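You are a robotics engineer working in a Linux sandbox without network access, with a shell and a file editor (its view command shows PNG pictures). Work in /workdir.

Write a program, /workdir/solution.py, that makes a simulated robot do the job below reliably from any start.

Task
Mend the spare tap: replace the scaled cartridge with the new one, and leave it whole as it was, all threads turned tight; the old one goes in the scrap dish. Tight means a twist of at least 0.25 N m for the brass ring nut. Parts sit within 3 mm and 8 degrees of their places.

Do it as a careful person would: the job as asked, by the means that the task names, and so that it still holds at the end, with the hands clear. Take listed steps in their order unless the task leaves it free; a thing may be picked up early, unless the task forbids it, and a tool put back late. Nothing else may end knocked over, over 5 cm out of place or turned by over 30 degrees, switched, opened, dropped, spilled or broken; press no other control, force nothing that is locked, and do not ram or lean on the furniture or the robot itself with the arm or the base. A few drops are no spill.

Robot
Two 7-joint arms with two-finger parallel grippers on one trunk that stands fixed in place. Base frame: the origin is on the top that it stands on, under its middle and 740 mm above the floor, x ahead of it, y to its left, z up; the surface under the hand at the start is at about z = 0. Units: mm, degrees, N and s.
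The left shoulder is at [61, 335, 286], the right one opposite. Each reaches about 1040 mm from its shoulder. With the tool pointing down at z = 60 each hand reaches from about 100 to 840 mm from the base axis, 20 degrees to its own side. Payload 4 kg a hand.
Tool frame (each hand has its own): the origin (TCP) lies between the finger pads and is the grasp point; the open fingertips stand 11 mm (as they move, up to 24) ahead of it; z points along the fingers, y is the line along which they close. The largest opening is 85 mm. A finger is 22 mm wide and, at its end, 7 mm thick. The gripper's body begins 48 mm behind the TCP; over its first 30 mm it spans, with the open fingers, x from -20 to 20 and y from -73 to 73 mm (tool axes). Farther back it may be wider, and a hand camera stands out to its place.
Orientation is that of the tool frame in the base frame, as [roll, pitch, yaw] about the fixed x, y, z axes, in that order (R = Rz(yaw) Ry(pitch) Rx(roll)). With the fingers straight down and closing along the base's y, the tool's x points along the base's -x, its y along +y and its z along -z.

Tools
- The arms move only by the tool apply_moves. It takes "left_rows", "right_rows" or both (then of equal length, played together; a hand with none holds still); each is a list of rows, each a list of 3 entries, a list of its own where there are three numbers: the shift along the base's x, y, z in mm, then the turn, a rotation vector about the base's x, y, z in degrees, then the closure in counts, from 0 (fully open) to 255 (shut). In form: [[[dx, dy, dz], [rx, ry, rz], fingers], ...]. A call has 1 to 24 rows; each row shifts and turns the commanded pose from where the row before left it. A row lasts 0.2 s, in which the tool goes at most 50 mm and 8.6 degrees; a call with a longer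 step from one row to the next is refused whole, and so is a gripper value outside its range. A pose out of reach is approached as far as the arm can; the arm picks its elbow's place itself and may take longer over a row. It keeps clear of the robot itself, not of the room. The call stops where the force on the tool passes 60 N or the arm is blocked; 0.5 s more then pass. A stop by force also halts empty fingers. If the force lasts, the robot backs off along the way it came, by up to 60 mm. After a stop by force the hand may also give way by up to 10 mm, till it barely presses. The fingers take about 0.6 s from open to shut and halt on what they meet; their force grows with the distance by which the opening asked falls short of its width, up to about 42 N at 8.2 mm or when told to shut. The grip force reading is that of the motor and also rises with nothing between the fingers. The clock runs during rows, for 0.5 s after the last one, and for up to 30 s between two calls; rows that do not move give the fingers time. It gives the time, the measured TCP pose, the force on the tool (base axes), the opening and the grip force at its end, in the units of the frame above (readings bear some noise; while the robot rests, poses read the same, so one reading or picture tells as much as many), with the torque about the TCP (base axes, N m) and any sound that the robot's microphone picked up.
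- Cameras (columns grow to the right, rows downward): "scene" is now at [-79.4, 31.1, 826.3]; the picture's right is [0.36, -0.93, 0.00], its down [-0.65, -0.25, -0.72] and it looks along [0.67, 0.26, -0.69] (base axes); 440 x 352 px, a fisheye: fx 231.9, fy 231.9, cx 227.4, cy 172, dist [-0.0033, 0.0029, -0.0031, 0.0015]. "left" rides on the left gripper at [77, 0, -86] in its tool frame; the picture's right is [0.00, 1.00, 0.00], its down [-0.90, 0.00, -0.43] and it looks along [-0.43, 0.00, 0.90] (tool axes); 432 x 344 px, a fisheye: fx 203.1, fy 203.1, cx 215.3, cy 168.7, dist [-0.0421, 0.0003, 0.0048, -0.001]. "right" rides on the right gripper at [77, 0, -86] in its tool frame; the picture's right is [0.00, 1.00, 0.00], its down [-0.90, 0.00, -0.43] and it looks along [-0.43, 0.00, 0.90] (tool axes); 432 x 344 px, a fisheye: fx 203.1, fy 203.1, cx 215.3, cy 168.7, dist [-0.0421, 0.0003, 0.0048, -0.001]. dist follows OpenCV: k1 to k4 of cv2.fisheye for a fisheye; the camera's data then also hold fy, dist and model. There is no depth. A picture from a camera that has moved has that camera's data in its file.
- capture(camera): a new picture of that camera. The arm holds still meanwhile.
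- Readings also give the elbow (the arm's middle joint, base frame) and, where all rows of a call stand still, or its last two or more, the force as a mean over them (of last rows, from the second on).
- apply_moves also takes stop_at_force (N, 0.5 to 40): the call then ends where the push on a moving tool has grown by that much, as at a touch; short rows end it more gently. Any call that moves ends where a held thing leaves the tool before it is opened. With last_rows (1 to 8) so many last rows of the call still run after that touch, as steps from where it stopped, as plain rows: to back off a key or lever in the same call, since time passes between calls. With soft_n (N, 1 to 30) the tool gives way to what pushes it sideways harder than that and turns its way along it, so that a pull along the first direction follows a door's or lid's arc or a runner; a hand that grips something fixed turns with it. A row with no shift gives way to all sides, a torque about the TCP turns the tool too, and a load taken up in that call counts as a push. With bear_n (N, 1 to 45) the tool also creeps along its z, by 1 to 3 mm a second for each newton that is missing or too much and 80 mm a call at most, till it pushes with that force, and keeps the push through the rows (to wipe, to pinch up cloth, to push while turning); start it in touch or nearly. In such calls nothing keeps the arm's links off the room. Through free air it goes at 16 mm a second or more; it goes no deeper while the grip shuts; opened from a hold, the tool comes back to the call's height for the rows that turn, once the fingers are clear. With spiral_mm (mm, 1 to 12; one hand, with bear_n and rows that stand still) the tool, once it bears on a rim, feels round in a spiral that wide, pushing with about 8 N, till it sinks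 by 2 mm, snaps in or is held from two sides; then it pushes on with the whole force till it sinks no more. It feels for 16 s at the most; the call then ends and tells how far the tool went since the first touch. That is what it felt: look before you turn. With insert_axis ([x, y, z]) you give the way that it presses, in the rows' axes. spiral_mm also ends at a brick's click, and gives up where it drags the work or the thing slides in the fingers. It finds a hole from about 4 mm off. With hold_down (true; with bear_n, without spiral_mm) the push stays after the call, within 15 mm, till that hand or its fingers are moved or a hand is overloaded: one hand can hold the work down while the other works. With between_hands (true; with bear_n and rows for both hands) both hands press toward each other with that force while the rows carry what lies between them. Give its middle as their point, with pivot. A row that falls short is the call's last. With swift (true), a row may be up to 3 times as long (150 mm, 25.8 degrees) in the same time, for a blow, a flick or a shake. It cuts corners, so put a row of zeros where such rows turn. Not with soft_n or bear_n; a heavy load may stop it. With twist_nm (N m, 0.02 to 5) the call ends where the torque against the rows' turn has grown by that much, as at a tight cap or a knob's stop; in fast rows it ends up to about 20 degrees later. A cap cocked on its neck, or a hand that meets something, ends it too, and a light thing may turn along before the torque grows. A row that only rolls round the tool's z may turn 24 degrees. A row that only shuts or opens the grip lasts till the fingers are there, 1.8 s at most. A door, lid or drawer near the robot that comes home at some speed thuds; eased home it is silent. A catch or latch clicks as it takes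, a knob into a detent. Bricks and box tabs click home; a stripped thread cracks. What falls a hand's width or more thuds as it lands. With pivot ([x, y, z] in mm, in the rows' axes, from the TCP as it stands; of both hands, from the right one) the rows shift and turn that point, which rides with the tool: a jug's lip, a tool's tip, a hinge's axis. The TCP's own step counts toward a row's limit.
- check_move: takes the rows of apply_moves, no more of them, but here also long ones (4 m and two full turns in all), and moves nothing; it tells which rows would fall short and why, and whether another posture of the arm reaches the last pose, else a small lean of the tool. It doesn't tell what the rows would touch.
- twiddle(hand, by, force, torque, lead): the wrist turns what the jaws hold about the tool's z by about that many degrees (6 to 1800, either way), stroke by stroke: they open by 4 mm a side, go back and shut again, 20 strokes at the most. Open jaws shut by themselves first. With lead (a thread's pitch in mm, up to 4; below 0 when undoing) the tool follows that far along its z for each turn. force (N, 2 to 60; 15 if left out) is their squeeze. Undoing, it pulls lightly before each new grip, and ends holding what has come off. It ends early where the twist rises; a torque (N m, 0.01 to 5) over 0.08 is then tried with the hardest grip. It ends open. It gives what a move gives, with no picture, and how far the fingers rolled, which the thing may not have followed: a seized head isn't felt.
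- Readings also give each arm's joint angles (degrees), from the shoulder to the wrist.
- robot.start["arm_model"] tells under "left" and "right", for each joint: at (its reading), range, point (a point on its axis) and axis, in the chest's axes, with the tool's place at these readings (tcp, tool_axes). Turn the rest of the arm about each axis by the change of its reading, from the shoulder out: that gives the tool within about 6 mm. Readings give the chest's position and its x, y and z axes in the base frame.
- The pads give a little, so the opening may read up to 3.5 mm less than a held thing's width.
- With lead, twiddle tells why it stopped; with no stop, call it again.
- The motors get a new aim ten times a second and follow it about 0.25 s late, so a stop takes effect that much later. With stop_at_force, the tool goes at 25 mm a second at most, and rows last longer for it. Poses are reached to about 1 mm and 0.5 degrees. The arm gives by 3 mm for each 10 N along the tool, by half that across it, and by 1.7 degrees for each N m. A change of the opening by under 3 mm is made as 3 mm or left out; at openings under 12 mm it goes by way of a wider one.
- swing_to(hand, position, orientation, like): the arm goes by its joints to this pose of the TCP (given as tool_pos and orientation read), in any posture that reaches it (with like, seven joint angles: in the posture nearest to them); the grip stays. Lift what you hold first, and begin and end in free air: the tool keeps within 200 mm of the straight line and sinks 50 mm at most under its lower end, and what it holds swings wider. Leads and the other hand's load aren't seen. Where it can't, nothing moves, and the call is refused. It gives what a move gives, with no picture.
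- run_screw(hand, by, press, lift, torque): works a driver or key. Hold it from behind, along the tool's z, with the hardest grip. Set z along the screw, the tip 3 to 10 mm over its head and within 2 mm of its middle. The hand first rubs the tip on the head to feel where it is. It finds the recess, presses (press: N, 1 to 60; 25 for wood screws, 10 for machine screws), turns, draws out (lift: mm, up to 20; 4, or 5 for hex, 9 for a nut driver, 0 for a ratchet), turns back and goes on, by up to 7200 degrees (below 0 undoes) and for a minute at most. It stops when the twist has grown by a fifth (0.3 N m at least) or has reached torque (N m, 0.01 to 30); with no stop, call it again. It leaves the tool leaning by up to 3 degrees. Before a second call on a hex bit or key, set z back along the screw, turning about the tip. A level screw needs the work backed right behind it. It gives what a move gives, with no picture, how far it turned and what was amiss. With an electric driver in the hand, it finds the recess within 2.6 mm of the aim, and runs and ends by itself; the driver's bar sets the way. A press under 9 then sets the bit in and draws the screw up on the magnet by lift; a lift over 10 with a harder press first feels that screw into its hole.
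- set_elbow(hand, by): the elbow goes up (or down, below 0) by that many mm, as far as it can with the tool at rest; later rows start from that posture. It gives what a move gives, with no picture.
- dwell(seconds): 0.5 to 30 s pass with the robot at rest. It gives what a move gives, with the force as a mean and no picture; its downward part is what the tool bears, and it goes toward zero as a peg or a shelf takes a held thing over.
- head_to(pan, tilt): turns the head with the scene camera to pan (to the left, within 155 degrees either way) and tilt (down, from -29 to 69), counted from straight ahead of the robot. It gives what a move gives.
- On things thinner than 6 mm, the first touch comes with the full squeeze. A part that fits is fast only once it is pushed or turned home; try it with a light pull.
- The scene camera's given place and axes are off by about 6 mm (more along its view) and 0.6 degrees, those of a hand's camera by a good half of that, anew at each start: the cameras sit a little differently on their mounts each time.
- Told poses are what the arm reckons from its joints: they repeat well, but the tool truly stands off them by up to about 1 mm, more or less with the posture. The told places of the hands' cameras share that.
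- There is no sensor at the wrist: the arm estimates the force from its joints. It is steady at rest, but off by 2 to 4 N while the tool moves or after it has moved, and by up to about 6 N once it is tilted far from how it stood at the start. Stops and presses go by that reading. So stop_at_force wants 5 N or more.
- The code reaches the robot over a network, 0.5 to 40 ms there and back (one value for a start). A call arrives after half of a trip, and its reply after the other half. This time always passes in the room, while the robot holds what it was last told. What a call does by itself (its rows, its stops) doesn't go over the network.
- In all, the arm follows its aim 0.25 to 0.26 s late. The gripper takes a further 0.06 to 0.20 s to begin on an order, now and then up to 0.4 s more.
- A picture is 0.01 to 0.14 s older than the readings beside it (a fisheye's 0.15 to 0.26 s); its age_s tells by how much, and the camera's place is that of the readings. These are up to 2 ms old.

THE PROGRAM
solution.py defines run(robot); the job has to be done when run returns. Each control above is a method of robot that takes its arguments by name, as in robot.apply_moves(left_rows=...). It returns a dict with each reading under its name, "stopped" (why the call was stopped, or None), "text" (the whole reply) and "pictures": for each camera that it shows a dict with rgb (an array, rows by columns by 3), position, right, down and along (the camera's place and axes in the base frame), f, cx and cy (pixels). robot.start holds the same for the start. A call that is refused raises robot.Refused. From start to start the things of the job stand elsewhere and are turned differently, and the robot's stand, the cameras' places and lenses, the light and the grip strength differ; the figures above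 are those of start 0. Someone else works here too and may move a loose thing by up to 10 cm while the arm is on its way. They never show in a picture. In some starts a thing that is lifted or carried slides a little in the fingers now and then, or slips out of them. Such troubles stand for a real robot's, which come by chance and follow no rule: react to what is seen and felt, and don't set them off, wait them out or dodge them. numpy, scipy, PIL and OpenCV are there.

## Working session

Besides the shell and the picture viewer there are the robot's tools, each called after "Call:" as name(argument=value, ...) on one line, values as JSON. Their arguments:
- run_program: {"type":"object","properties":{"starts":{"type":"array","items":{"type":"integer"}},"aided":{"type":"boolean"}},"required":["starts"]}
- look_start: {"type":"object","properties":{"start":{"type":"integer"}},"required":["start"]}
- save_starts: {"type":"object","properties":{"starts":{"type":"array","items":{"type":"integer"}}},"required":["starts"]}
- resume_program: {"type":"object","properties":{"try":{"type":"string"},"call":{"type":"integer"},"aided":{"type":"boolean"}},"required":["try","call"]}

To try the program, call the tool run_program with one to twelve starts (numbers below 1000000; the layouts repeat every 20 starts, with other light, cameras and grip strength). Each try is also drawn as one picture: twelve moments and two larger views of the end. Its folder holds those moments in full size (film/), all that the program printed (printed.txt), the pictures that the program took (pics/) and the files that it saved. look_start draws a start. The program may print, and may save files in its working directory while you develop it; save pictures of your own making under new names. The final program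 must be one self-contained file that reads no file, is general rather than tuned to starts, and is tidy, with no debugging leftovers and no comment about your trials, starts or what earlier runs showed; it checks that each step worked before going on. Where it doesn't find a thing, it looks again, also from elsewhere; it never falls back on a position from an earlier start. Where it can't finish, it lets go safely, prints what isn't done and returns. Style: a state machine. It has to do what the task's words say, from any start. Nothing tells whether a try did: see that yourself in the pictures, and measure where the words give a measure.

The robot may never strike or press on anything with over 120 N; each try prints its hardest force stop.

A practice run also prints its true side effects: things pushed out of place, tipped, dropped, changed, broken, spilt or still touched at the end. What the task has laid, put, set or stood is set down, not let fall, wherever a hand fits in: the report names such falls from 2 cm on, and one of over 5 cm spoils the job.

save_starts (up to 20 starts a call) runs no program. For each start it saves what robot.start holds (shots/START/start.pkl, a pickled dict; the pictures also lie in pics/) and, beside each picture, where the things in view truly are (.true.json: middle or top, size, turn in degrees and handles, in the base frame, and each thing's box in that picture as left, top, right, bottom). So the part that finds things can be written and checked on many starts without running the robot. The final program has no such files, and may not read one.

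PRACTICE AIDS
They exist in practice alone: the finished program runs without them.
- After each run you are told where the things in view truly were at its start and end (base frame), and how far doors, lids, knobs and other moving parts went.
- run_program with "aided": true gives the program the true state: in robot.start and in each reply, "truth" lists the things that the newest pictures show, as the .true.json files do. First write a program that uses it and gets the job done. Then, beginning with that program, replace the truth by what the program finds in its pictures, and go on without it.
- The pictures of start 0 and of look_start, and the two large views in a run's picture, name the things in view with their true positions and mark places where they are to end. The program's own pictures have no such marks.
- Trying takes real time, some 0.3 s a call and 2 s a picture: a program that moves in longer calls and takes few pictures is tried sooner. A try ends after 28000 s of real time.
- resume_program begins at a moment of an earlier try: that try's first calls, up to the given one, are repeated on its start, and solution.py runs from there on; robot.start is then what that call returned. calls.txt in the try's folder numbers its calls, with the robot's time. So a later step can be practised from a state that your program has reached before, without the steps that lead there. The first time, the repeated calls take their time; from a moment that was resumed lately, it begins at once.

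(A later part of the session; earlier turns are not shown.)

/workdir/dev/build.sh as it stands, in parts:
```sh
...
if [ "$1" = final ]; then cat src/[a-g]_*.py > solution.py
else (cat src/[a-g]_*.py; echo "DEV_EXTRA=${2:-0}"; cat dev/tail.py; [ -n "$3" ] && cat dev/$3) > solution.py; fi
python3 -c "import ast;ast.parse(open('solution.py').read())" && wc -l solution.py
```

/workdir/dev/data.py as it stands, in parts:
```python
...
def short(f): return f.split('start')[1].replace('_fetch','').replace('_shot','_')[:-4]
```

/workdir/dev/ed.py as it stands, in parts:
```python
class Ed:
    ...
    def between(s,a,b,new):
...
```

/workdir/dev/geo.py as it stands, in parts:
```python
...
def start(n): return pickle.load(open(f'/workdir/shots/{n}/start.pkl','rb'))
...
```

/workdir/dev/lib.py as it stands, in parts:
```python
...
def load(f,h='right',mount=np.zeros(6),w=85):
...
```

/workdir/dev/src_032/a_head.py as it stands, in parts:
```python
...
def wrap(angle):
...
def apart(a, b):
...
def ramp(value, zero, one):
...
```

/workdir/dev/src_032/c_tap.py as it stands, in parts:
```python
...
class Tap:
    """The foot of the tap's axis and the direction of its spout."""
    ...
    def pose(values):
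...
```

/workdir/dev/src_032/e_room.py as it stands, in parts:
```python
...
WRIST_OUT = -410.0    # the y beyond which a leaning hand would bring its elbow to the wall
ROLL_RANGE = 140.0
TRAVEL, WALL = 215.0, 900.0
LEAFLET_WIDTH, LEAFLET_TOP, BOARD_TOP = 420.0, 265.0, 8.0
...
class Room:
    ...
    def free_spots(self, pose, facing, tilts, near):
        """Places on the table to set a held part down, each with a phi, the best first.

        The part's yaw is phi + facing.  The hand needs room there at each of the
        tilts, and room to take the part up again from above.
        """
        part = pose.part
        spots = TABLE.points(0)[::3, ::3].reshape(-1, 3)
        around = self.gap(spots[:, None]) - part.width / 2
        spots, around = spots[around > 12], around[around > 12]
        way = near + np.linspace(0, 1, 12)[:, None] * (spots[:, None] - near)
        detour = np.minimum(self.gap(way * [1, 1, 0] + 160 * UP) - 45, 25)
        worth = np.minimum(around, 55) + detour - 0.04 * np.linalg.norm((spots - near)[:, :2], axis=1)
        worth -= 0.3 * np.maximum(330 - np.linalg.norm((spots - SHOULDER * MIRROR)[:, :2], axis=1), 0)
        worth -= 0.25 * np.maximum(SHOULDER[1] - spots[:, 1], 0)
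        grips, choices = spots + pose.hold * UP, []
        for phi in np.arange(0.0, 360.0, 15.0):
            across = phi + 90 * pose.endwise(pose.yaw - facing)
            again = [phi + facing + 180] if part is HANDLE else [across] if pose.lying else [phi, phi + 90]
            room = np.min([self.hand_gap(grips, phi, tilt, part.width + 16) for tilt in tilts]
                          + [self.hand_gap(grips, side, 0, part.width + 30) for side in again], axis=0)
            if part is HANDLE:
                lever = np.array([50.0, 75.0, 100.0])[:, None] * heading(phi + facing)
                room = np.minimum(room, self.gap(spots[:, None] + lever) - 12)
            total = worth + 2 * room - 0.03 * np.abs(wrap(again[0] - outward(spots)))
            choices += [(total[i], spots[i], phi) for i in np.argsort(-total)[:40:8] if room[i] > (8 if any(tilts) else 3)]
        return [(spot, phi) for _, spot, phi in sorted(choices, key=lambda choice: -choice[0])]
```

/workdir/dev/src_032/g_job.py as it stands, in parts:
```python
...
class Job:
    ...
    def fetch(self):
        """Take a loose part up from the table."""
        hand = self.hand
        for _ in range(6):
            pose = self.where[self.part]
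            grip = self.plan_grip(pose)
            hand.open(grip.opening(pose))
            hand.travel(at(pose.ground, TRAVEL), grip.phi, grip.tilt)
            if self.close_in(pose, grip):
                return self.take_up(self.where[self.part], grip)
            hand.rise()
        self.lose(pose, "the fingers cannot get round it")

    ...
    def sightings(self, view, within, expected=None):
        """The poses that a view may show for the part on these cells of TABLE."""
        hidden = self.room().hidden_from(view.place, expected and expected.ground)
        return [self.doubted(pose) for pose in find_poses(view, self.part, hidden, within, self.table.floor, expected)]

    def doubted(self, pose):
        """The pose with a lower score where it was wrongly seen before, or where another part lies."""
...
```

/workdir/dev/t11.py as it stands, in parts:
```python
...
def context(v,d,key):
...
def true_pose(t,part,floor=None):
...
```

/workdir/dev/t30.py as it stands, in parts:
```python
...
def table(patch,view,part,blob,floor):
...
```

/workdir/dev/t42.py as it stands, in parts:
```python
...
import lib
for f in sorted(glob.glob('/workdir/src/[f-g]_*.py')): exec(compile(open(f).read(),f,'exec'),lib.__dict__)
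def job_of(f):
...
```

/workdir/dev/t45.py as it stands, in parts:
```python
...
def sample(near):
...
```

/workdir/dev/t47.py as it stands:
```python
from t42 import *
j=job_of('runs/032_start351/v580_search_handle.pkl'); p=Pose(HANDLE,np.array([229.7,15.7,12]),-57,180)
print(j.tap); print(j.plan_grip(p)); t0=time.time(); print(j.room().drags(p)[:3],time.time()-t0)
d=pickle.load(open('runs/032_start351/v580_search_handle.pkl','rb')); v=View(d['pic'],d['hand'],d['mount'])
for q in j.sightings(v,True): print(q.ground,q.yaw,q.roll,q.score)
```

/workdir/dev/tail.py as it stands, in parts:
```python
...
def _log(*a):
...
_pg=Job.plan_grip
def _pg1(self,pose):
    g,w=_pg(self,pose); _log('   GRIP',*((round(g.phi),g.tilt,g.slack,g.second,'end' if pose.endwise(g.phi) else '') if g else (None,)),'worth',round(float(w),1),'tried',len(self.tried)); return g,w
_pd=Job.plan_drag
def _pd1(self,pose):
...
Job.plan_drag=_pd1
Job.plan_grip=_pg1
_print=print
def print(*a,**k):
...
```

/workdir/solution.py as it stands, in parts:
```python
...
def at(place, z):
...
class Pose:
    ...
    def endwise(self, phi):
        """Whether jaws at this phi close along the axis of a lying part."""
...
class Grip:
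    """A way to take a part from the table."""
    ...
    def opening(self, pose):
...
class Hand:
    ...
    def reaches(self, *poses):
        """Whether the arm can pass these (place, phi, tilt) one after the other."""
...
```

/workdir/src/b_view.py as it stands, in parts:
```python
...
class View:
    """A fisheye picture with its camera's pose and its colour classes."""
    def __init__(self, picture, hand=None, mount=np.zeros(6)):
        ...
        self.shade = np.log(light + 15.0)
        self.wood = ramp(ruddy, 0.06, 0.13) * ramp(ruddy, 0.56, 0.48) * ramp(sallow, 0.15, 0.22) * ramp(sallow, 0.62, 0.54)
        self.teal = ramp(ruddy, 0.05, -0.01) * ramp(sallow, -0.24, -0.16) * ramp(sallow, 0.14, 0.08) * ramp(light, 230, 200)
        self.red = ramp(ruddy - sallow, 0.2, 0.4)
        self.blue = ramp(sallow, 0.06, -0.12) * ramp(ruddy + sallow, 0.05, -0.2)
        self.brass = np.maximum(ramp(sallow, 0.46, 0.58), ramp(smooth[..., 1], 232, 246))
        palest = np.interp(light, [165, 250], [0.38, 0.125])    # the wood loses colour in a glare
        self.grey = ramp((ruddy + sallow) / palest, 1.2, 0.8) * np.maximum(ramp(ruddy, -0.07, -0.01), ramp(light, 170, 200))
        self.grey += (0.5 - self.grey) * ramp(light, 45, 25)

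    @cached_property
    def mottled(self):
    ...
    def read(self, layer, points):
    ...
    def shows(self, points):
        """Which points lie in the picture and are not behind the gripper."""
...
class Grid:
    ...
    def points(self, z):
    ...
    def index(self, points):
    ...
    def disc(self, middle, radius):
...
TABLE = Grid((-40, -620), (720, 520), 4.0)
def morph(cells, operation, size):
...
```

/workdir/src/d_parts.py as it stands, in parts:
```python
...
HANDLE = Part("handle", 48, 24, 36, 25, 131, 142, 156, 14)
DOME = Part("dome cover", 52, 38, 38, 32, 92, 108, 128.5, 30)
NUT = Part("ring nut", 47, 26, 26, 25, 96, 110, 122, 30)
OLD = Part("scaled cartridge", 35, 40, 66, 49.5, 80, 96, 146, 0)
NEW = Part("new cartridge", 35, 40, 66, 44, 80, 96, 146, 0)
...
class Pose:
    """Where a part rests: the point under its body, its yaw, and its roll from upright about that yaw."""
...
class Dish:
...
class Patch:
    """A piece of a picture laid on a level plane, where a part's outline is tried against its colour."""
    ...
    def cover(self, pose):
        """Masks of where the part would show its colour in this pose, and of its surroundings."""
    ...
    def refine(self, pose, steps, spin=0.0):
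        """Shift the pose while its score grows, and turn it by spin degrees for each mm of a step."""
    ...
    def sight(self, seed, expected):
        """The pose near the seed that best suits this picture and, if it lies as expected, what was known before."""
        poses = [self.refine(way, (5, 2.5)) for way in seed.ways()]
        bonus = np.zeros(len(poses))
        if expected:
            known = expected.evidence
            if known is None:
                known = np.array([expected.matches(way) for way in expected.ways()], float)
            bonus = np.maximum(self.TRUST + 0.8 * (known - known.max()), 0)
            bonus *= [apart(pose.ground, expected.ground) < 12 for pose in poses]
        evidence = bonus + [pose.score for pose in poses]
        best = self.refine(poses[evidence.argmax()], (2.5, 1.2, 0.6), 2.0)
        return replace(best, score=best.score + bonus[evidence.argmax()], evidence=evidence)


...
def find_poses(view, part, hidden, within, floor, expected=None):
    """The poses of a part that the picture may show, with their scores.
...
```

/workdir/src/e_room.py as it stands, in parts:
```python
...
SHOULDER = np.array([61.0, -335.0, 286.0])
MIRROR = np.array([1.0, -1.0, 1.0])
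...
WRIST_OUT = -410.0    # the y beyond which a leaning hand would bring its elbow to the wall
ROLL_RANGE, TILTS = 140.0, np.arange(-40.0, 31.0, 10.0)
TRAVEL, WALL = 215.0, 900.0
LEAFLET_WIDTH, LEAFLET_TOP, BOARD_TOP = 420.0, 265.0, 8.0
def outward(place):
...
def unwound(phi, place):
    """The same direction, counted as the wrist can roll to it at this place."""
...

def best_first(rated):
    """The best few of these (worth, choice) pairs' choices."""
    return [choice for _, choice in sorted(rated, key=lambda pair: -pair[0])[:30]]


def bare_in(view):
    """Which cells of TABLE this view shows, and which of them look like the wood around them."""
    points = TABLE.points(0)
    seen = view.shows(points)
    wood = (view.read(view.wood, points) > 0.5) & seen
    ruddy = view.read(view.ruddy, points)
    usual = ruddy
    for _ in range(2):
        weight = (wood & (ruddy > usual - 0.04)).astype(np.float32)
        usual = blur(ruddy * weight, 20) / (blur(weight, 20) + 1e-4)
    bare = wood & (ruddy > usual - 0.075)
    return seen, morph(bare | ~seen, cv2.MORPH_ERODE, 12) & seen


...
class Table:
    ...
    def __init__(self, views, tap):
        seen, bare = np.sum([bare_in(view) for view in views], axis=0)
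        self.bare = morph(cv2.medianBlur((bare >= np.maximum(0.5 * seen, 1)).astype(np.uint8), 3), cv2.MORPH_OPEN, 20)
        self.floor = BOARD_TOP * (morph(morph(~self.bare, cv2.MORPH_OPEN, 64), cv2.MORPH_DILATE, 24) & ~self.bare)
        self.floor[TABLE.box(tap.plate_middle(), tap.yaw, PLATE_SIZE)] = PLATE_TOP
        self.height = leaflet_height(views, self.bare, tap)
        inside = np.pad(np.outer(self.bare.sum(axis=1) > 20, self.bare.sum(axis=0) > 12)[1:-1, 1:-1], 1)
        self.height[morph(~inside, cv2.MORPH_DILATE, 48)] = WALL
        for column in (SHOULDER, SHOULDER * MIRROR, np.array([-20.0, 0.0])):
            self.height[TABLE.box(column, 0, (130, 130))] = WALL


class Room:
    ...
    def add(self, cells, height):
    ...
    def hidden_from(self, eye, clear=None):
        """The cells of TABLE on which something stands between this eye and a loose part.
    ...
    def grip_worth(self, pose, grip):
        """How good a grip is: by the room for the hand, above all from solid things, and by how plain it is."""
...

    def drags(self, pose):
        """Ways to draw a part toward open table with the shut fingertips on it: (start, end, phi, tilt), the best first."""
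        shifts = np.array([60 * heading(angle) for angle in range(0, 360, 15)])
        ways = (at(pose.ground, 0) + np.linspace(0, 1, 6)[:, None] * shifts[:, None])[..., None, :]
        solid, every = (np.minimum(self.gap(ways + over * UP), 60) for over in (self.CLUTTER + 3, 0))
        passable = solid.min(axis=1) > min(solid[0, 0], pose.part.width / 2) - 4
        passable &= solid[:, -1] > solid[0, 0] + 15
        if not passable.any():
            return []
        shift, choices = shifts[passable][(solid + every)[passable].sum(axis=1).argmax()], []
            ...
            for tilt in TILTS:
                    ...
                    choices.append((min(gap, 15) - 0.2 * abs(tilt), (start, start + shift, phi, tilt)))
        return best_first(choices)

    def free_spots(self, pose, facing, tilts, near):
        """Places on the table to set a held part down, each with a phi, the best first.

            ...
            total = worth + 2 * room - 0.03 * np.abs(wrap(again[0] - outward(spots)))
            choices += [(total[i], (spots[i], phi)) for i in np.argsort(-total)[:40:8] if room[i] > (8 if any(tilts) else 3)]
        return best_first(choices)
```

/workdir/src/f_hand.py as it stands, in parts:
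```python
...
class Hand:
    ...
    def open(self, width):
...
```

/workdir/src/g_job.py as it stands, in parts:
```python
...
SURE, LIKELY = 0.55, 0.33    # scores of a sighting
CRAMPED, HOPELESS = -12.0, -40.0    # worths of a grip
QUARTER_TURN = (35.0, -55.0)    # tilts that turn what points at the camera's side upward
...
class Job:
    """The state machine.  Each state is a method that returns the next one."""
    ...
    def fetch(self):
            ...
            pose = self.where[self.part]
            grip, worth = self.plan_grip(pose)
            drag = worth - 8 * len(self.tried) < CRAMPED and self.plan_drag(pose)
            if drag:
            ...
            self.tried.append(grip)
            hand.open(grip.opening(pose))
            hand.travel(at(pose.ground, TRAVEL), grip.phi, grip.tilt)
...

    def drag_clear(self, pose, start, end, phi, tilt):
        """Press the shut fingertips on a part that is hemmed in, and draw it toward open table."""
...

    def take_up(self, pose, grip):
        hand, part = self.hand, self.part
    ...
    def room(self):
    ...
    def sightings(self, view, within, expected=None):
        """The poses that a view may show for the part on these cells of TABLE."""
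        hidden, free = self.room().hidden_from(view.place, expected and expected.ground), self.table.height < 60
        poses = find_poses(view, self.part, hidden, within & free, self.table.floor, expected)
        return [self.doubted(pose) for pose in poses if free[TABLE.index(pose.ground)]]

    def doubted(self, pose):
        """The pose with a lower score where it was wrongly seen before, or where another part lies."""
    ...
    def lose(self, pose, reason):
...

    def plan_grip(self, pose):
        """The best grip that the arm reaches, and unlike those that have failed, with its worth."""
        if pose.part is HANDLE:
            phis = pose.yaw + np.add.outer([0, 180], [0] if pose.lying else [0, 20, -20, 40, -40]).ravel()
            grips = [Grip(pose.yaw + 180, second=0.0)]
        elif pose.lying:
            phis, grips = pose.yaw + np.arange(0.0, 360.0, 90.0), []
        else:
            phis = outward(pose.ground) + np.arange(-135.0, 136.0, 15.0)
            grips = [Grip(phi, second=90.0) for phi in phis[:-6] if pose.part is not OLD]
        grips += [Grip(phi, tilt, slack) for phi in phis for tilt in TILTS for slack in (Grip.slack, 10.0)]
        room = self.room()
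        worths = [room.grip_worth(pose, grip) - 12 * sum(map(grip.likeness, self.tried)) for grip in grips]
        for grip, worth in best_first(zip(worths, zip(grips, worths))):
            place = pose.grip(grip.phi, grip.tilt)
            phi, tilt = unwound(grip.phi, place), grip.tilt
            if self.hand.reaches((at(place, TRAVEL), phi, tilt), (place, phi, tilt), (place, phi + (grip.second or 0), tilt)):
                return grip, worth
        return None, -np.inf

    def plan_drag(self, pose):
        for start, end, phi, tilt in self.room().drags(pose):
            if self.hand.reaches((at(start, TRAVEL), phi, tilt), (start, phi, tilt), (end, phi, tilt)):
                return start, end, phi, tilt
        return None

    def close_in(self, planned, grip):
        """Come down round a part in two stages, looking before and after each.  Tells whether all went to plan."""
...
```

View /workdir/pics/a.png

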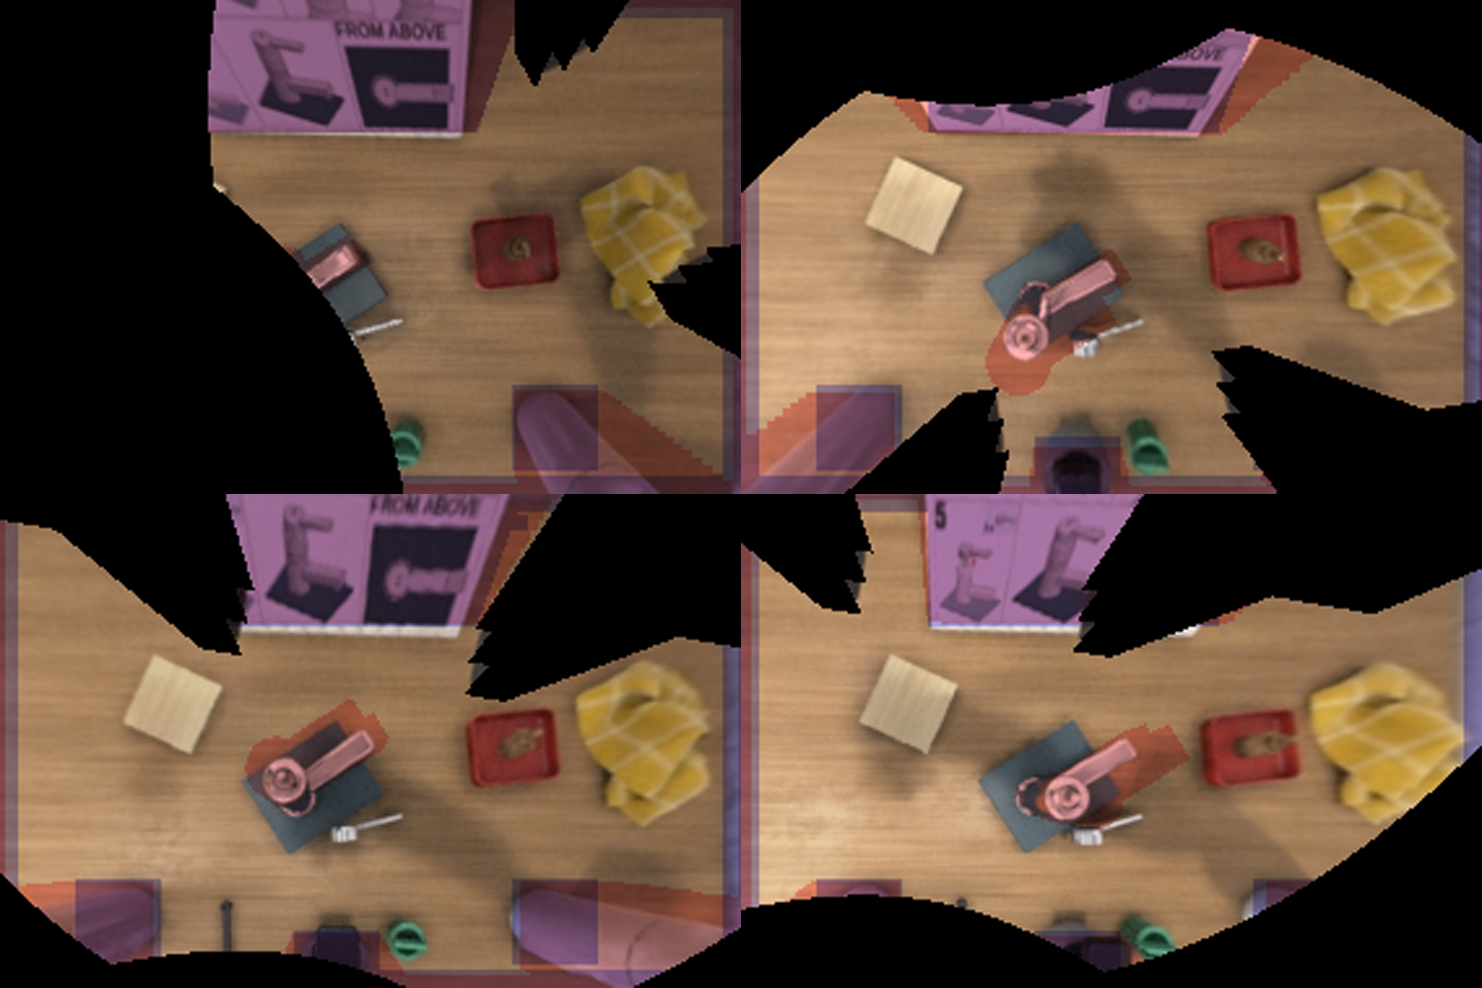

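```bash
cd /workdir && cat > dev/t50.py <<'E'
from t45 import *
R=collections.defaultdict(list)
fl=np.zeros(TABLE.xy.shape[:2])
def ratio(v,part,g,yaw,roll,hid):
    P=Patch(v,part,g,hid,fl); q=P.refine(Pose(part,g,yaw,roll),(2.5,1.2),2.); c,a=P.cover(q); L=v.read(v.light,P.grid.points(20))/v.wood_light
    m=(c>0)&(P.shown>.5)
    return (q.score,L[m].mean(),np.percentile(L[m],80)) if m.sum()>50 else None
for f,key,g,yaw,roll,u,tilt in sample(False)+sample(True):
    d=pickle.load(open(f,'rb')); v=View(d['pic'],d['hand'],d['mount']); part=NAMES[key][1]
    if not v.shows(g): continue
    r=ratio(v,part,g,yaw,roll,context(v,d,0))
    if r: R[key,roll].append(r+(short(f),))
for k in R:
    A=np.array([x[:3] for x in R[k]]); print(k,len(A),np.percentile(A[:,1],[0,5,50]),np.percentile(A[:,2],[0,5,50]),min(R[k],key=lambda x:x[1])[3])
import re
for n in(281,285,288):
    f=glob.glob(f'runs/033_start351/v{n}_*.pkl')[0]; d=pickle.load(open(f,'rb')); v=View(d['pic'],d['hand'],d['mount']); w=d['where']['handle']
    print(w,ratio(v,HANDLE,w[0],w[1],w[2],context(v,d,0)))
E
export PYTHONPATH=dev:$PYTHONPATH; python3 dev/t50.py
```

```text
('dome', 0) 74 [0.98 1.09 1.34] [1.28 1.35 1.65] 109/v548_dome
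('handle', 0) 75 [0.83 0.87 1.3 ] [1.03 1.12 1.5 ] 117/v338_handle
('handle', 180) 33 [0.73 0.88 1.12] [1.   1.12 1.43] 308/v339_handle
('dome', 180) 28 [0.54 0.73 0.93] [0.67 0.9  1.11] 341/v061_search_dome
('dome', 90) 15 [1.03 1.04 1.44] [1.21 1.24 1.72] 346/v066_dome
('handle', 90) 6 [1.09 1.1  1.16] [1.19 1.22 1.35] 316/v045_search_handle
(array([ 70.71, 162.75,   0.  ]), 157.6, 270) (np.float64(0.4411310996377995), np.float32(0.43062675), np.float32(0.43414313))
(array([ 70.1 , 170.29,   0.  ]), 165.0, 270) (np.float64(0.42188988383117443), np.float32(0.48279774), np.float32(0.4927991))
(array([ 76.3 , 172.69,   0.  ]), 167.39999999999998, 270) (np.float64(0.38234741119651605), np.float32(0.50632226), np.float32(0.52627057))
```

```bash
cd /workdir && cat dev/lib.py dev/t36.py; cat > /tmp/p3.py <<'E'
import sys; sys.path.insert(0,'dev'); from ed import Ed
with Ed('src/b_view.py') as e:
    e.rep('''        self.grey += (0.5 - self.grey) * ramp(light, 45, 25)
''','''        self.grey += (0.5 - self.grey) * ramp(light, 45, 25)
        self.grey = np.minimum(self.grey, 0.5 + 0.5 * ramp(light / self.wood_light, 0.5, 0.7))
''')
with Ed('src/d_parts.py') as e:
    e.rep('''        evidence = bonus + [pose.score for pose in poses]
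        best = self.refine(poses[evidence.argmax()], (2.5, 1.2, 0.6), 2.0)
''','''        for roll in self.looks.marks:
            k = np.argmax(bonus + [pose.score - (pose.roll != roll) for pose in poses])
            poses[k] = self.refine(poses[k], (2.5, 1.2, 0.6), 2.0)
        evidence = bonus + [pose.score for pose in poses]
        best = poses[evidence.argmax()]
''')
    e.rep("score=best.score + bonus[evidence.argmax()], evidence","score=evidence.max(), evidence")
with Ed('src/e_room.py') as e:
    e.rep('''        for column in (SHOULDER, SHOULDER * MIRROR, np.array([-20.0, 0.0])):
''','''        for column in (SHOULDER, SHOULDER * MIRROR, np.zeros(2)):
''')
with Ed('src/g_job.py') as e:
    e.rep('''        hidden, free = self.room().hidden_from(view.place, expected and expected.ground), self.table.height < 60
        poses = find_poses(view, self.part, hidden, within & free, self.table.floor, expected)
        return [self.doubted(pose) for pose in poses if free[TABLE.index(pose.ground)]]
''','''        hidden = self.room().hidden_from(view.place, expected and expected.ground)
        hidden |= morph(self.table.height > 0, cv2.MORPH_DILATE, 24)
        return [self.doubted(pose) for pose in find_poses(view, self.part, hidden, within, self.table.floor, expected)]
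''')
E
python3 /tmp/p3.py
```

```text
import sys,pickle,glob,time,os
sys.path.insert(0,'/workdir/dev')
from mont import mont
for f in sorted(glob.glob('/workdir/src/[a-e]_*.py')): exec(compile(open(f).read(),f,'exec'))
from geo import start,struth
def hand_of(r,h): return (np.array(r[h+'_tool_pos'],float),Rotation.from_euler('xyz',r[h+'_orientation'],degrees=True).as_matrix(),r[h+'_grip_width'])
def guess_hand(c,w):
    y=np.array(c['right']); a=np.array(c['along']); dn=np.array(c['down']); z=0.9023*a-0.431*dn; R=np.array([np.cross(y,z),y,z]).T
    return (np.array(c['position'])-R@[77,0,-86],R,w)
def load(f,h='right',mount=np.zeros(6),w=85):
    d=pickle.load(open(f,'rb')); v=View(d['pic'],d.get('hand') or (guess_hand(d['pic'],w) if h else None),mount); v.T={x['name']:x for x in (d.get('truth') or [])}; v.f=f; v.d=d; return v
def true_tap(T):
    t=T['spare mixer tap']; u=heading(t['yaw']); c=[at(t['centre'],0)-35*u]
    return Tap(np.mean(c,0),t['yaw'])
def draw(v,pts=(),s=2,col=(0,255,0),px=()):
    im=cv2.resize(np.clip(v.rgb,0,255).astype(np.uint8),None,fx=s,fy=s,interpolation=cv2.INTER_CUBIC)
    cols=[(0,255,0),(255,0,255),(0,255,255),(255,255,0)]
    for P,c in zip([v.project(np.asarray(p)).reshape(-1,2) for p in pts]+list(px),cols):
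        for u in P: cv2.circle(im,tuple(np.rint(((u+0.5)*s-0.5)*16).astype(int)),12,c,-1,cv2.LINE_AA,4)
    return im
np.set_printoptions(precision=2,suppress=True,linewidth=200)
from t11 import *
ims=[]
for f in sys.argv[1:]:
    d=pickle.load(open(f,'rb')); v=load(f,mount=d['mount']); key=f.split('_')[-1][:-4]; name,part=NAMES[key]
    c=np.array(v.T[name]['centre'],float); T=Table.__new__(Table); T.height=d['height'].astype(float); T.bare=np.unpackbits(d['bare'])[:T.height.size].reshape(T.height.shape)>0
    R=Room(T,Tap(*d['tap']),Dish(*d['dish']),[]); hid=R.hidden_from(v.place)
    print(f,'height',T.height[TABLE.index(c)],'hidden',hid[TABLE.index(c)],'shows',v.shows(c))
    im=(v.read(v.rgb,TABLE.points(20))*v.shows(TABLE.points(20))[...,None]); im[hid]*=0.5; im[T.height>=60,2]=255
    ims+=[crop(v,c,110,300),crop(v,c,110,300,'blue',getattr(v,LOOKS[part].colour)*255),cv2.resize(im[::-1,::-1].astype(np.uint8),(450,300))]
mont(ims,'pics/a.png',3,1)
```

```bash
cd /workdir && sed -i "s#glob.glob('/workdir/src/\[a-e\]_\*.py')#glob.glob(os.environ.get('SRC','/workdir/src')+'/[a-e]_*.py')#" dev/lib.py && sed -i "s#glob.glob('/workdir/src/\[f-g\]_\*.py')#glob.glob(os.environ.get('SRC','/workdir/src')+'/[f-g]_*.py')#" dev/t42.py && cat > dev/t51.py <<'E'
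# regression of Job.sightings on saved views.  args: out pattern...
from t42 import *
import collections
out=[]
for r in sorted(sum([glob.glob(p) for p in sys.argv[2:]],[])):
    fs=sorted(glob.glob(r+'/v*fetch*.pkl')+glob.glob(r+'/v*search*.pkl'),key=lambda f:int(os.path.basename(f)[1:].split('_')[0]))
    if not fs or not os.path.exists(r+'/start.pkl') or not glob.glob(r+'/v*survey*'): continue
    j=job_of(fs[0]); prev={}; cnt=collections.Counter(); P={p.name:p for p in(HANDLE,DOME,NUT,OLD,NEW)}; first=True
    for f in fs:
        d=pickle.load(open(f,'rb'))
        if d['load']: continue
        key=f.split('_')[-1][:-4]; name,part=NAMES[key]; t={x['name']:x for x in d['truth'] or []}.get(name)
        if not t or t['centre'][2]>60: continue
        p=true_pose(t,part); tk=(key,tuple(np.round(np.array(t['centre'])/4)),p.roll)
        v=View(d['pic'],d['hand'],d['mount'])
        if 'fetch' in f and apart(v.hand[0],p.ground)>80 or not v.shows(p.middle): continue
        cnt[tk]+=1; cnt[key]+=1
        if cnt[tk]>5 or cnt[key]>20 or 'fetch' in f and p.roll==0 and (part in(NEW,NUT,OLD) or int(r.split('start')[1])%2): continue
        j.tap=Tap(*d['tap']); j.dish=Dish(*d['dish']); j.part=part; j.where={P[k]:Pose(P[k],*w) if isinstance(w,tuple) else w for k,w in d['where'].items()}
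        exp=prev[key][1] if key in prev and prev[key][0]==tk and 'fetch' in f else None; t0=time.process_time()
        Q=sorted(j.sightings(v,TABLE.disc(p.ground,130) if 'fetch' in f else j.table.height<60,exp),key=lambda q:-q.score)
        good=[q for q in Q if apart(q.ground,p.ground)<12]; bad=[q for q in Q if apart(q.ground,p.ground)>40]
        q=good[0] if good else None
        prev[key]=(tk,q if q and q.score>0.33 else None)
        out.append((f,key,p.roll,t['tilt'],bool(exp),q and (q.roll,apart(q.ground,p.ground),wrap(q.yaw-p.yaw),q.score),bad[0].score if bad else 0,time.process_time()-t0))
    pickle.dump(out,open(sys.argv[1],'wb'))
print('done',len(out))
E
export PYTHONPATH=dev:$PYTHONPATH; (SRC=/workdir/dev/src_032 timeout 3000 python3 dev/t51.py dev/r_old.pkl 'runs/028_*' 'runs/03[0-2]_*' > /tmp/o.txt 2>&1 &) ; timeout 3000 python3 dev/t51.py dev/r_new.pkl 'runs/028_*' 'runs/03[0-2]_*'; cat /tmp/o.txt
```

```text
Still running in the background as job /tmp/bash_jobs.1000/0696d2768a30 (pid 10653).
```

```bash
cd /workdir && cat /tmp/bash_jobs.1000/0696d2768a30/stdout /tmp/bash_jobs.1000/0696d2768a30/stderr; cat > dev/t52.py <<'E'
import pickle,sys,numpy as np,collections
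A,B=({x[0]:x for x in pickle.load(open(f,'rb'))} for f in sys.argv[1:3])
K=[k for k in A if k in B]; print(len(K),'time',[round(np.mean([D[k][-1] for k in K]),2) for D in(A,B)])
def ok(x):
    q=x[5]; return bool(q and q[3]>.33 and q[0]%180==x[2]%180 and (q[0]==x[2] or x[2]==90))
G=collections.defaultdict(list)
for k in K: G[A[k][1],A[k][2],'search' if 'search' in k else 'fetch'].append(k)
for g in sorted(G):
    print(g,len(G[g]),*[f"| ok {sum(ok(D[k]) for k in G[g])} sc {np.mean([D[k][5][3] if D[k][5] else 0 for k in G[g]]):.2f} err {np.mean([D[k][5][1] for k in G[g] if D[k][5]]):.1f} false>.33 {sum(D[k][6]>.33 for k in G[g])} max {max(D[k][6] for k in G[g]):.2f}" for D in(A,B)])
for k in K:
    if ok(A[k]) and not ok(B[k]): print('worse',k[5:],A[k][2:5],np.round(A[k][5],2),B[k][5] and np.round(B[k][5],2))
print([ (k[5:],round(B[k][6],2)) for k in K if B[k][6]>.42])
E
python3 dev/t52.py dev/r_old.pkl dev/r_new.pkl
```

```text
done 396
done 396
396 time [np.float64(1.44), np.float64(1.5)]
('dome', 0, 'fetch') 79 | ok 73 sc 0.84 err 1.7 false>.33 14 max 0.54 | ok 79 sc 0.84 err 1.7 false>.33 5 max 0.51
('dome', 0, 'search') 14 | ok 8 sc 0.53 err 2.6 false>.33 13 max 0.54 | ok 9 sc 0.62 err 2.7 false>.33 10 max 0.54
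('dome', 90, 'fetch') 12 | ok 12 sc 0.73 err 5.6 false>.33 4 max 0.44 | ok 12 sc 0.72 err 6.5 false>.33 2 max 0.44
('dome', 90, 'search') 1 | ok 1 sc 0.64 err 2.9 false>.33 1 max 0.44 | ok 1 sc 0.64 err 2.9 false>.33 1 max 0.44
('dome', 180, 'fetch') 15 | ok 15 sc 0.82 err 2.5 false>.33 0 max 0.28 | ok 15 sc 0.78 err 2.0 false>.33 0 max 0.28
('dome', 180, 'search') 5 | ok 5 sc 0.67 err 2.9 false>.33 5 max 0.46 | ok 5 sc 0.62 err 2.8 false>.33 1 max 0.46
('handle', 0, 'fetch') 65 | ok 57 sc 0.79 err 1.1 false>.33 50 max 0.53 | ok 57 sc 0.76 err 1.1 false>.33 47 max 0.47
('handle', 0, 'search') 9 | ok 2 sc 0.56 err 2.8 false>.33 9 max 0.46 | ok 4 sc 0.53 err 3.0 false>.33 9 max 0.45
('handle', 90, 'fetch') 3 | ok 3 sc 0.76 err 9.7 false>.33 0 max 0.28 | ok 3 sc 0.74 err 9.7 false>.33 0 max 0.28
('handle', 90, 'search') 2 | ok 1 sc 0.29 err 8.2 false>.33 2 max 0.42 | ok 1 sc 0.29 err 8.2 false>.33 1 max 0.35
('handle', 180, 'fetch') 14 | ok 14 sc 0.74 err 2.1 false>.33 9 max 0.48 | ok 14 sc 0.71 err 2.8 false>.33 7 max 0.49
('handle', 180, 'search') 15 | ok 12 sc 0.38 err 2.4 false>.33 14 max 0.48 | ok 11 sc 0.47 err 1.9 false>.33 10 max 0.48
('new', 0, 'search') 61 | ok 60 sc 0.55 err 2.3 false>.33 5 max 0.40 | ok 60 sc 0.55 err 2.3 false>.33 5 max 0.40
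('new', 90, 'fetch') 18 | ok 12 sc 0.57 err 2.6 false>.33 3 max 0.44 | ok 12 sc 0.57 err 2.4 false>.33 3 max 0.44
('new', 90, 'search') 6 | ok 4 sc 0.50 err 2.5 false>.33 1 max 0.35 | ok 4 sc 0.50 err 2.5 false>.33 1 max 0.35
('ring', 0, 'search') 19 | ok 17 sc 0.70 err 1.9 false>.33 6 max 0.49 | ok 17 sc 0.70 err 1.9 false>.33 8 max 0.49
('ring', 90, 'fetch') 6 | ok 6 sc 0.84 err 1.8 false>.33 0 max 0.31 | ok 6 sc 0.84 err 1.9 false>.33 0 max 0.31
('ring', 90, 'search') 5 | ok 1 sc 0.08 err 3.6 false>.33 0 max 0.28 | ok 1 sc 0.08 err 2.5 false>.33 0 max 0.30
('ring', 180, 'fetch') 24 | ok 21 sc 0.83 err 1.6 false>.33 8 max 0.40 | ok 21 sc 0.83 err 1.5 false>.33 8 max 0.40
('ring', 180, 'search') 4 | ok 2 sc 0.56 err 2.4 false>.33 1 max 0.43 | ok 2 sc 0.55 err 2.4 false>.33 1 max 0.43
('scaled', 0, 'search') 10 | ok 6 sc 0.35 err 6.7 false>.33 7 max 0.49 | ok 6 sc 0.35 err 6.7 false>.33 8 max 0.49
('scaled', 90, 'fetch') 7 | ok 0 sc 0.00 err nan false>.33 0 max 0.00 | ok 0 sc 0.00 err nan false>.33 0 max 0.00
('scaled', 90, 'search') 2 | ok 0 sc 0.00 err nan false>.33 0 max 0.31 | ok 0 sc 0.00 err nan false>.33 1 max 0.40
worse 028_start310/v339_fetch_handle.pkl (0, 0, True) [ 0.    2.5  -9.6   0.42] [180.     1.34  -9.6    0.49]
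worse 028_start310/v341_fetch_handle.pkl (0, 0, True) [ 0.    2.02 -1.    0.7 ] [180.     1.16  -1.     0.68]
worse 032_start315/v082_search_handle.pkl (180, 165, False) [ 180.      1.96 -126.2     0.37] [ 0.    4.6  -4.8   0.44]
[('028_start300/v314_fetch_handle.pkl', np.float64(0.42)), ('028_start300/v316_fetch_handle.pkl', np.float64(0.46)), ('028_start300/v319_fetch_handle.pkl', np.float64(0.42)), ('028_start302/v323_fetch_handle.pkl', np.float64(0.44)), ('028_start304/v337_fetch_handle.pkl', np.float64(0.47)), ('028_start306/v318_fetch_handle.pkl', np.float64(0.42)), ('028_start306/v320_fetch_handle.pkl', np.float64(0.44)), ('028_start308/v300_fetch_handle.pkl', np.float64(0.46)), ('028_start310/v329_fetch_handle.pkl', np.float64(0.43)), ('030_start302/v368_fetch_dome.pkl', np.float64(0.49)), ('030_start302/v406_fetch_handle.pkl', np.float64(0.46)), ('030_start302/v430_fetch_handle.pkl', np.float64(0.43)), ('030_start302/v433_fetch_handle.pkl', np.float64(0.45)), ('030_start312/v331_fetch_handle.pkl', np.float64(0.46)), ('030_start314/v332_fetch_handle.pkl', np.float64(0.43)), ('030_start314/v334_fetch_handle.pkl', np.float64(0.43)), ('030_start316/v230_fetch_new.pkl', np.float64(0.44)), ('030_start316/v440_fetch_handle.pkl', np.float64(0.47)), ('030_start318/v327_fetch_handle.pkl', np.float64(0.43)), ('030_start318/v329_fetch_handle.pkl', np.float64(0.47)), ('030_start325/v206_search_ring.pkl', np.float64(0.47)), ('031_start322/v290_fetch_dome.pkl', np.float64(0.51)), ('031_start322/v324_fetch_handle.pkl', np.float64(0.42)), ('031_start322/v326_fetch_handle.pkl', np.float64(0.47)), ('031_start330/v453_search_dome.pkl', np.float64(0.48)), ('031_start330/v494_fetch_handle.pkl', np.float64(0.44)), ('031_start330/v496_fetch_handle.pkl', np.float64(0.46)), ('031_start330/v508_search_handle.pkl',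 np.float64(0.45)), ('031_start330/v513_fetch_handle.pkl', np.float64(0.46)), ('031_start330/v535_fetch_handle.pkl', np.float64(0.44)), ('031_start330/v537_fetch_handle.pkl', np.float64(0.45)), ('031_start330/v542_fetch_handle.pkl', np.float64(0.42)), ('031_start330/v544_fetch_handle.pkl', np.float64(0.45)), ('031_start336/v068_search_dome.pkl', np.float64(0.45)), ('031_start336/v072_search_dome.pkl', np.float64(0.45)), ('031_start338/v133_search_ring.pkl', np.float64(0.43)), ('031_start338/v465_fetch_handle.pkl', np.float64(0.46)), ('032_start315/v082_search_handle.pkl', np.float64(0.48)), ('032_start315/v084_search_handle.pkl', np.float64(0.45)), ('032_start315/v112_search_handle.pkl', np.float64(0.43)), ('032_start336/v068_search_dome.pkl', np.float64(0.45)), ('032_start336/v392_search_dome.pkl', np.float64(0.46)), ('032_start336/v545_fetch_handle.pkl', np.float64(0.46)), ('032_start341/v214_search_scaled.pkl', np.float64(0.46)), ('032_start341/v216_search_scaled.pkl', np.float64(0.49)), ('032_start341/v218_search_scaled.pkl', np.float64(0.46)), ('032_start341/v448_fetch_dome.pkl', np.float64(0.44)), ('032_start343/v417_search_dome.pkl', np.float64(0.54)), ('032_start343/v473_search_handle.pkl', np.float64(0.46)), ('032_start343/v479_fetch_handle.pkl', np.float64(0.49)), ('032_start346/v061_search_dome.pkl', np.float64(0.44)), ('032_start346/v306_search_ring.pkl', np.float64(0.49)), ('032_start346/v461_fetch_handle.pkl', np.float64(0.45)), ('032_start346/v480_fetch_handle.pkl', np.float64(0.45)), ('032_start346/v485_fetch_handle.pkl', np.float64(0.43)), ('032_start346/v489_fetch_handle.pkl', np.float64(0.45)), ('032_start347/v042_search_handle.pkl', np.float64(0.42)), ('032_start347/v104_search_dome.pkl', np.float64(0.45)), ('032_start349/v176_search_scaled.pkl', np.float64(0.44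)), ('032_start351/v580_search_handle.pkl', np.float64(0.43))]
numpy/_core/fromnumeric.py:3860: RuntimeWarning: Mean of empty slice.
  return _methods._mean(a, axis=axis, dtype=dtype,
numpy/_core/_methods.py:144: RuntimeWarning: invalid value encountered in scalar divide
  ret = ret.dtype.type(ret / rcount)
```

```bash
cd /workdir && cat > dev/t53.py <<'E'
import pickle,sys,numpy as np
B=pickle.load(open(sys.argv[1],'rb'))
for x in B:
    q=x[5]; ok=bool(q and q[3]>.33 and q[0]%180==x[2]%180 and (q[0]==x[2] or x[2]==90))
    if not ok and x[1] in sys.argv[2:]: print(x[0][5:],x[2:5],q and np.round(q,2),'z',round(pickle.load(open(x[0],'rb'))['hand'][0][2]))
E
python3 dev/t53.py dev/r_new.pkl handle new scaled
```

```text
028_start307/v334_search_handle.pkl (0, 0, False) [90.   11.19 44.4   0.26] z 330
028_start307/v336_search_handle.pkl (0, 0, False) [180.     0.29  -4.2    0.51] z 350
028_start307/v338_search_handle.pkl (0, 0, False) [180.     2.41   8.4    0.63] z 350
028_start310/v329_fetch_handle.pkl (0, 0, False) [180.     2.6   -4.6    0.45] z 215
028_start310/v331_fetch_handle.pkl (0, 0, True) [180.     0.79   0.2    0.71] z 245
028_start310/v339_fetch_handle.pkl (0, 0, True) [180.     1.34  -9.6    0.49] z 216
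028_start310/v341_fetch_handle.pkl (0, 0, True) [180.     1.16  -1.     0.68] z 246
030_start315/v184_search_new.pkl (0, 0, False) None z 350
030_start316/v045_search_handle.pkl (90, 90, False) None z 350
030_start316/v226_search_new.pkl (90, 90, False) None z 329
030_start316/v230_fetch_new.pkl (90, 90, False) None z 214
030_start316/v232_fetch_new.pkl (90, 90, False) None z 80
030_start316/v235_fetch_new.pkl (90, 90, False) None z 27
031_start330/v224_search_new.pkl (90, 90, False) None z 350
031_start330/v229_fetch_new.pkl (90, 90, False) None z 216
031_start330/v231_fetch_new.pkl (90, 90, False) None z 80
031_start330/v235_fetch_new.pkl (90, 90, False) None z 27
031_start330/v508_search_handle.pkl (0, 0, False) None z 350
031_start330/v513_fetch_handle.pkl (0, 0, False) None z 214
031_start330/v515_fetch_handle.pkl (0, 0, False) None z 82
031_start330/v521_fetch_handle.pkl (0, 0, False) None z 27
031_start333/v190_search_scaled.pkl (90, 90, False) None z 350
031_start333/v195_fetch_scaled.pkl (90, 90, False) None z 216
031_start333/v197_fetch_scaled.pkl (90, 90, False) None z 80
031_start333/v205_fetch_scaled.pkl (90, 90, False) None z 215
031_start333/v207_fetch_scaled.pkl (90, 90, False) None z 79
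031_start338/v463_fetch_handle.pkl (0, 0, False) [180.     1.68 -21.2    0.39] z 215
032_start315/v082_search_handle.pkl (180, 165, False) [ 0.    4.6  -4.8   0.44] z 330
032_start341/v216_search_scaled.pkl (0, 0, False) None z 330
032_start341/v218_search_scaled.pkl (0, 0, False) None z 330
032_start341/v574_search_handle.pkl (0, 0, False) [180.     3.04  -5.8    0.59] z 350
032_start343/v167_search_scaled.pkl (90, 90, False) None z 350
032_start343/v172_fetch_scaled.pkl (90, 90, False) None z 215
032_start343/v176_fetch_scaled.pkl (90, 90, False) None z 81
032_start343/v179_fetch_scaled.pkl (90, 90, False) None z 35
032_start349/v176_search_scaled.pkl (0, 0, False) [ 0.   11.13 90.    0.31] z 350
032_start349/v181_search_scaled.pkl (0, 0, False) [  90.     11.14 -171.2     0.45] z 331
032_start351/v582_search_handle.pkl (180, 174, False) None z 330
032_start351/v585_search_handle.pkl (180, 174, False) None z 330
032_start351/v619_search_handle.pkl (180, 174, False) None z 330
```

```bash
cd /workdir && cat > /tmp/p4.py <<'E'
import sys; sys.path.insert(0,'dev'); from ed import Ed
with Ed('src/e_room.py') as e:
    e.between('''    def drags(self, pose):''','''    def free_spots(self''','')
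    e.rep('''ROLL_RANGE, TILTS = 140.0, np.arange(-40.0, 31.0, 10.0)
''','''ROLL_RANGE = 140.0
''')
    e.between("def best_first(rated):","def bare_in(view):","")
    e.rep('''            choices += [(total[i], (spots[i], phi)) for i in''','''            choices += [(total[i], spots[i], phi) for i in''')
    e.rep('''        return best_first(choices)
''','''        return [(spot, phi) for _, spot, phi in sorted(choices, key=lambda choice: -choice[0])[:30]]
''')
with Ed('src/g_job.py') as e:
    e.between('''            grip, worth = self.plan_grip(pose)
''','''            hand.open(grip.opening(pose))''','''            grip = self.plan_grip(pose)
''')
    e.between("    def drag_clear(","    def take_up(","")
    e.between('''    def plan_grip(self, pose):''','''    def close_in(''','''    def plan_grip(self, pose):
        """The best grip that the arm reaches, and unlike those that have failed."""
        if pose.part is HANDLE:    # its lever is in the fingers' way unless it lies upside down
            askew = [0] if pose.lying else range(0, 180, 15) if pose.roll else [0, 20, -20, 40, -40]
            phis, grips = pose.yaw + np.add.outer([0, 180], askew).ravel(), [Grip(pose.yaw + 180, second=0.0)]
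        elif pose.lying:
            phis, grips = pose.yaw + np.arange(0.0, 360.0, 90.0), []
        else:
            phis = outward(pose.ground) + np.arange(-135.0, 136.0, 15.0)
            grips = [Grip(phi, second=90.0) for phi in phis[:-6] if pose.part is not OLD]
        grips += [Grip(phi, tilt, slack) for phi in phis for tilt in np.arange(-40.0, 31.0, 10.0) for slack in (Grip.slack, 10.0)]
        room = self.room()
        grips = [(room.grip_worth(pose, grip), grip) for grip in grips]
        grips = sorted((pair for pair in grips if pair[0] > HOPELESS),
                       key=lambda pair: 12 * sum(map(pair[1].likeness, self.tried)) - pair[0])
        for _, grip in grips[:30]:
            place = pose.grip(grip.phi, grip.tilt)
            phi, tilt = unwound(grip.phi, place), grip.tilt
            if self.hand.reaches((at(place, TRAVEL), phi, tilt), (place, phi, tilt), (place, phi + (grip.second or 0), tilt)):
                self.tried.append(grip)
                return grip
        self.lose(pose, "it is out of reach")

''')
    e.rep("CRAMPED, HOPELESS = -12.0, -40.0    # worths of a grip","HOPELESS = -40.0    # the worth of a grip that would take the hand into something")
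with Ed('dev/tail.py') as e:
    e.between("def _pg1(self,pose):","Job.plan_grip=_pg1",'''def _pg1(self,pose):
    g=_pg(self,pose); _log('   GRIP',round(g.phi),g.tilt,g.slack,g.second,'end' if pose.endwise(g.phi) else '','worth',round(float(self.room().grip_worth(pose,g)),1),'tried',len(self.tried)); return g
''')
E
python3 /tmp/p4.py && diff dev/src_032/g_job.py src/g_job.py; sed -i 's/print(j.tap); print(j.plan_grip(p)).*/[print(g:=j.plan_grip(p),j.room().grip_worth(p,g)) for k in range(3)]/' dev/t47.py; export PYTHONPATH=dev:$PYTHONPATH; python3 dev/t47.py; dev/build.sh dev 0 resume.py && echo "RESUME='/workdir/runs/032_start351/v580_search_handle.pkl'" >> solution.py
```

```text
9a10
> HOPELESS = -40.0    # the worth of a grip that would take the hand into something
120c121
<             seen += self.sightings(view, (self.table.height < 60) & (part is NEW or changed(view, self.surveyed[lookout])))
---
>             seen += self.sightings(view, part is NEW or changed(view, self.surveyed[lookout]))
403a405
>         hidden |= morph(self.table.height > 0, cv2.MORPH_DILATE, 24)
520c522
<         for spot, phi in self.room().free_spots(self.held, self.facing, tilts, self.tap.place)[:30]:
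---
>         for spot, phi in self.room().free_spots(self.held, self.facing, tilts, self.tap.place):
557,559c559,561
<         if pose.part is HANDLE:
<             phis = pose.yaw + np.add.outer([0, 180], [0] if pose.lying else [0, 20, -20, 40, -40]).ravel()
<             grips = [Grip(pose.yaw + 180, second=0.0)]
---
>         if pose.part is HANDLE:    # its lever is in the fingers' way unless it lies upside down
>             askew = [0] if pose.lying else range(0, 180, 15) if pose.roll else [0, 20, -20, 40, -40]
>             phis, grips = pose.yaw + np.add.outer([0, 180], askew).ravel(), [Grip(pose.yaw + 180, second=0.0)]
567,568c569,572
<         grips.sort(key=lambda grip: 12 * sum(map(grip.likeness, self.tried)) - room.grip_worth(pose, grip))
<         for grip in grips[:30]:
---
>         grips = [(room.grip_worth(pose, grip), grip) for grip in grips]
>         grips = sorted((pair for pair in grips if pair[0] > HOPELESS),
>                        key=lambda pair: 12 * sum(map(pair[1].likeness, self.tried)) - pair[0])
>         for _, grip in grips[:30]:
Grip(phi=np.int64(213), tilt=np.float64(20.0), slack=30.0, second=None) -2.5654288139843207
Grip(phi=np.int64(213), tilt=np.float64(20.0), slack=10.0, second=None) -6.565428813984321
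Grip(phi=np.int64(213), tilt=np.float64(20.0), slack=30.0, second=None) -2.5654288139843207
[229.82  17.05  12.  ] 301.2 180 0.6793897015305705
[263.27 -37.63  12.  ] 305.0 270 0.4332592563302847
[258.95 -31.07  12.  ] 302.4 270 0.4083454437174043
[ 73.03 161.37   0.  ] 154.8 270 0.22821628926823148
1692 solution.py
```

Call:
resume_program(try="032_start351", call=581, aided=true)

```text
start 351: the program ran to its end; ended at 1254 s after 146 calls; force stops 1, the hardest at 60 N; side effects: none; picture: runs/034_start351/film.png
truly, at the start (base frame, mm): spare mixer tap middle [271.0, 34.0, 52.0], turned -57.0 degrees; new cartridge middle [481.0, 168.0, 17.0], turned 62.0 degrees; chrome dome cover middle [252.0, 63.0, 111.0], turned -57.0 degrees; mixer handle middle [271.0, 34.0, 149.0], turned -57.0 degrees; scrap dish top [330.0, -275.0, 4.0], turned -84.0 degrees; cartridge board middle [401.0, 263.0, 4.0], turned -114.0 degrees; spare tap leaflet middle [614.0, 16.0, 133.0], turned -91.0 degrees
truly, at the end (base frame, mm): spare mixer tap middle [271.0, 34.0, 52.0], turned -57.0 degrees; chrome dome cover middle [252.0, 63.0, 111.0], turned 34.0 degrees; mixer handle middle [271.0, 34.0, 149.0], turned -57.0 degrees; scaled cartridge middle [333.0, -275.0, 37.0], turned -167.0 degrees; scrap dish top [330.0, -275.0, 4.0], turned -84.0 degrees; coarse filter middle [35.0, -105.0, 30.0], turned -96.0 degrees; mill crank middle [35.0, 175.0, 13.0], turned -178.0 degrees; cartridge board middle [401.0, 263.0, 4.0], turned -114.0 degrees; spare tap leaflet middle [614.0, 16.0, 133.0], turned -91.0 degrees
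fetch (handle): the arm was stopped: stopped in row 1 (right hand): the force on the tool passed its limit at 60 N (the readings are from after the stop); the commanded pose is now the measured one
The tap is mended.
real 461 calls 146
```

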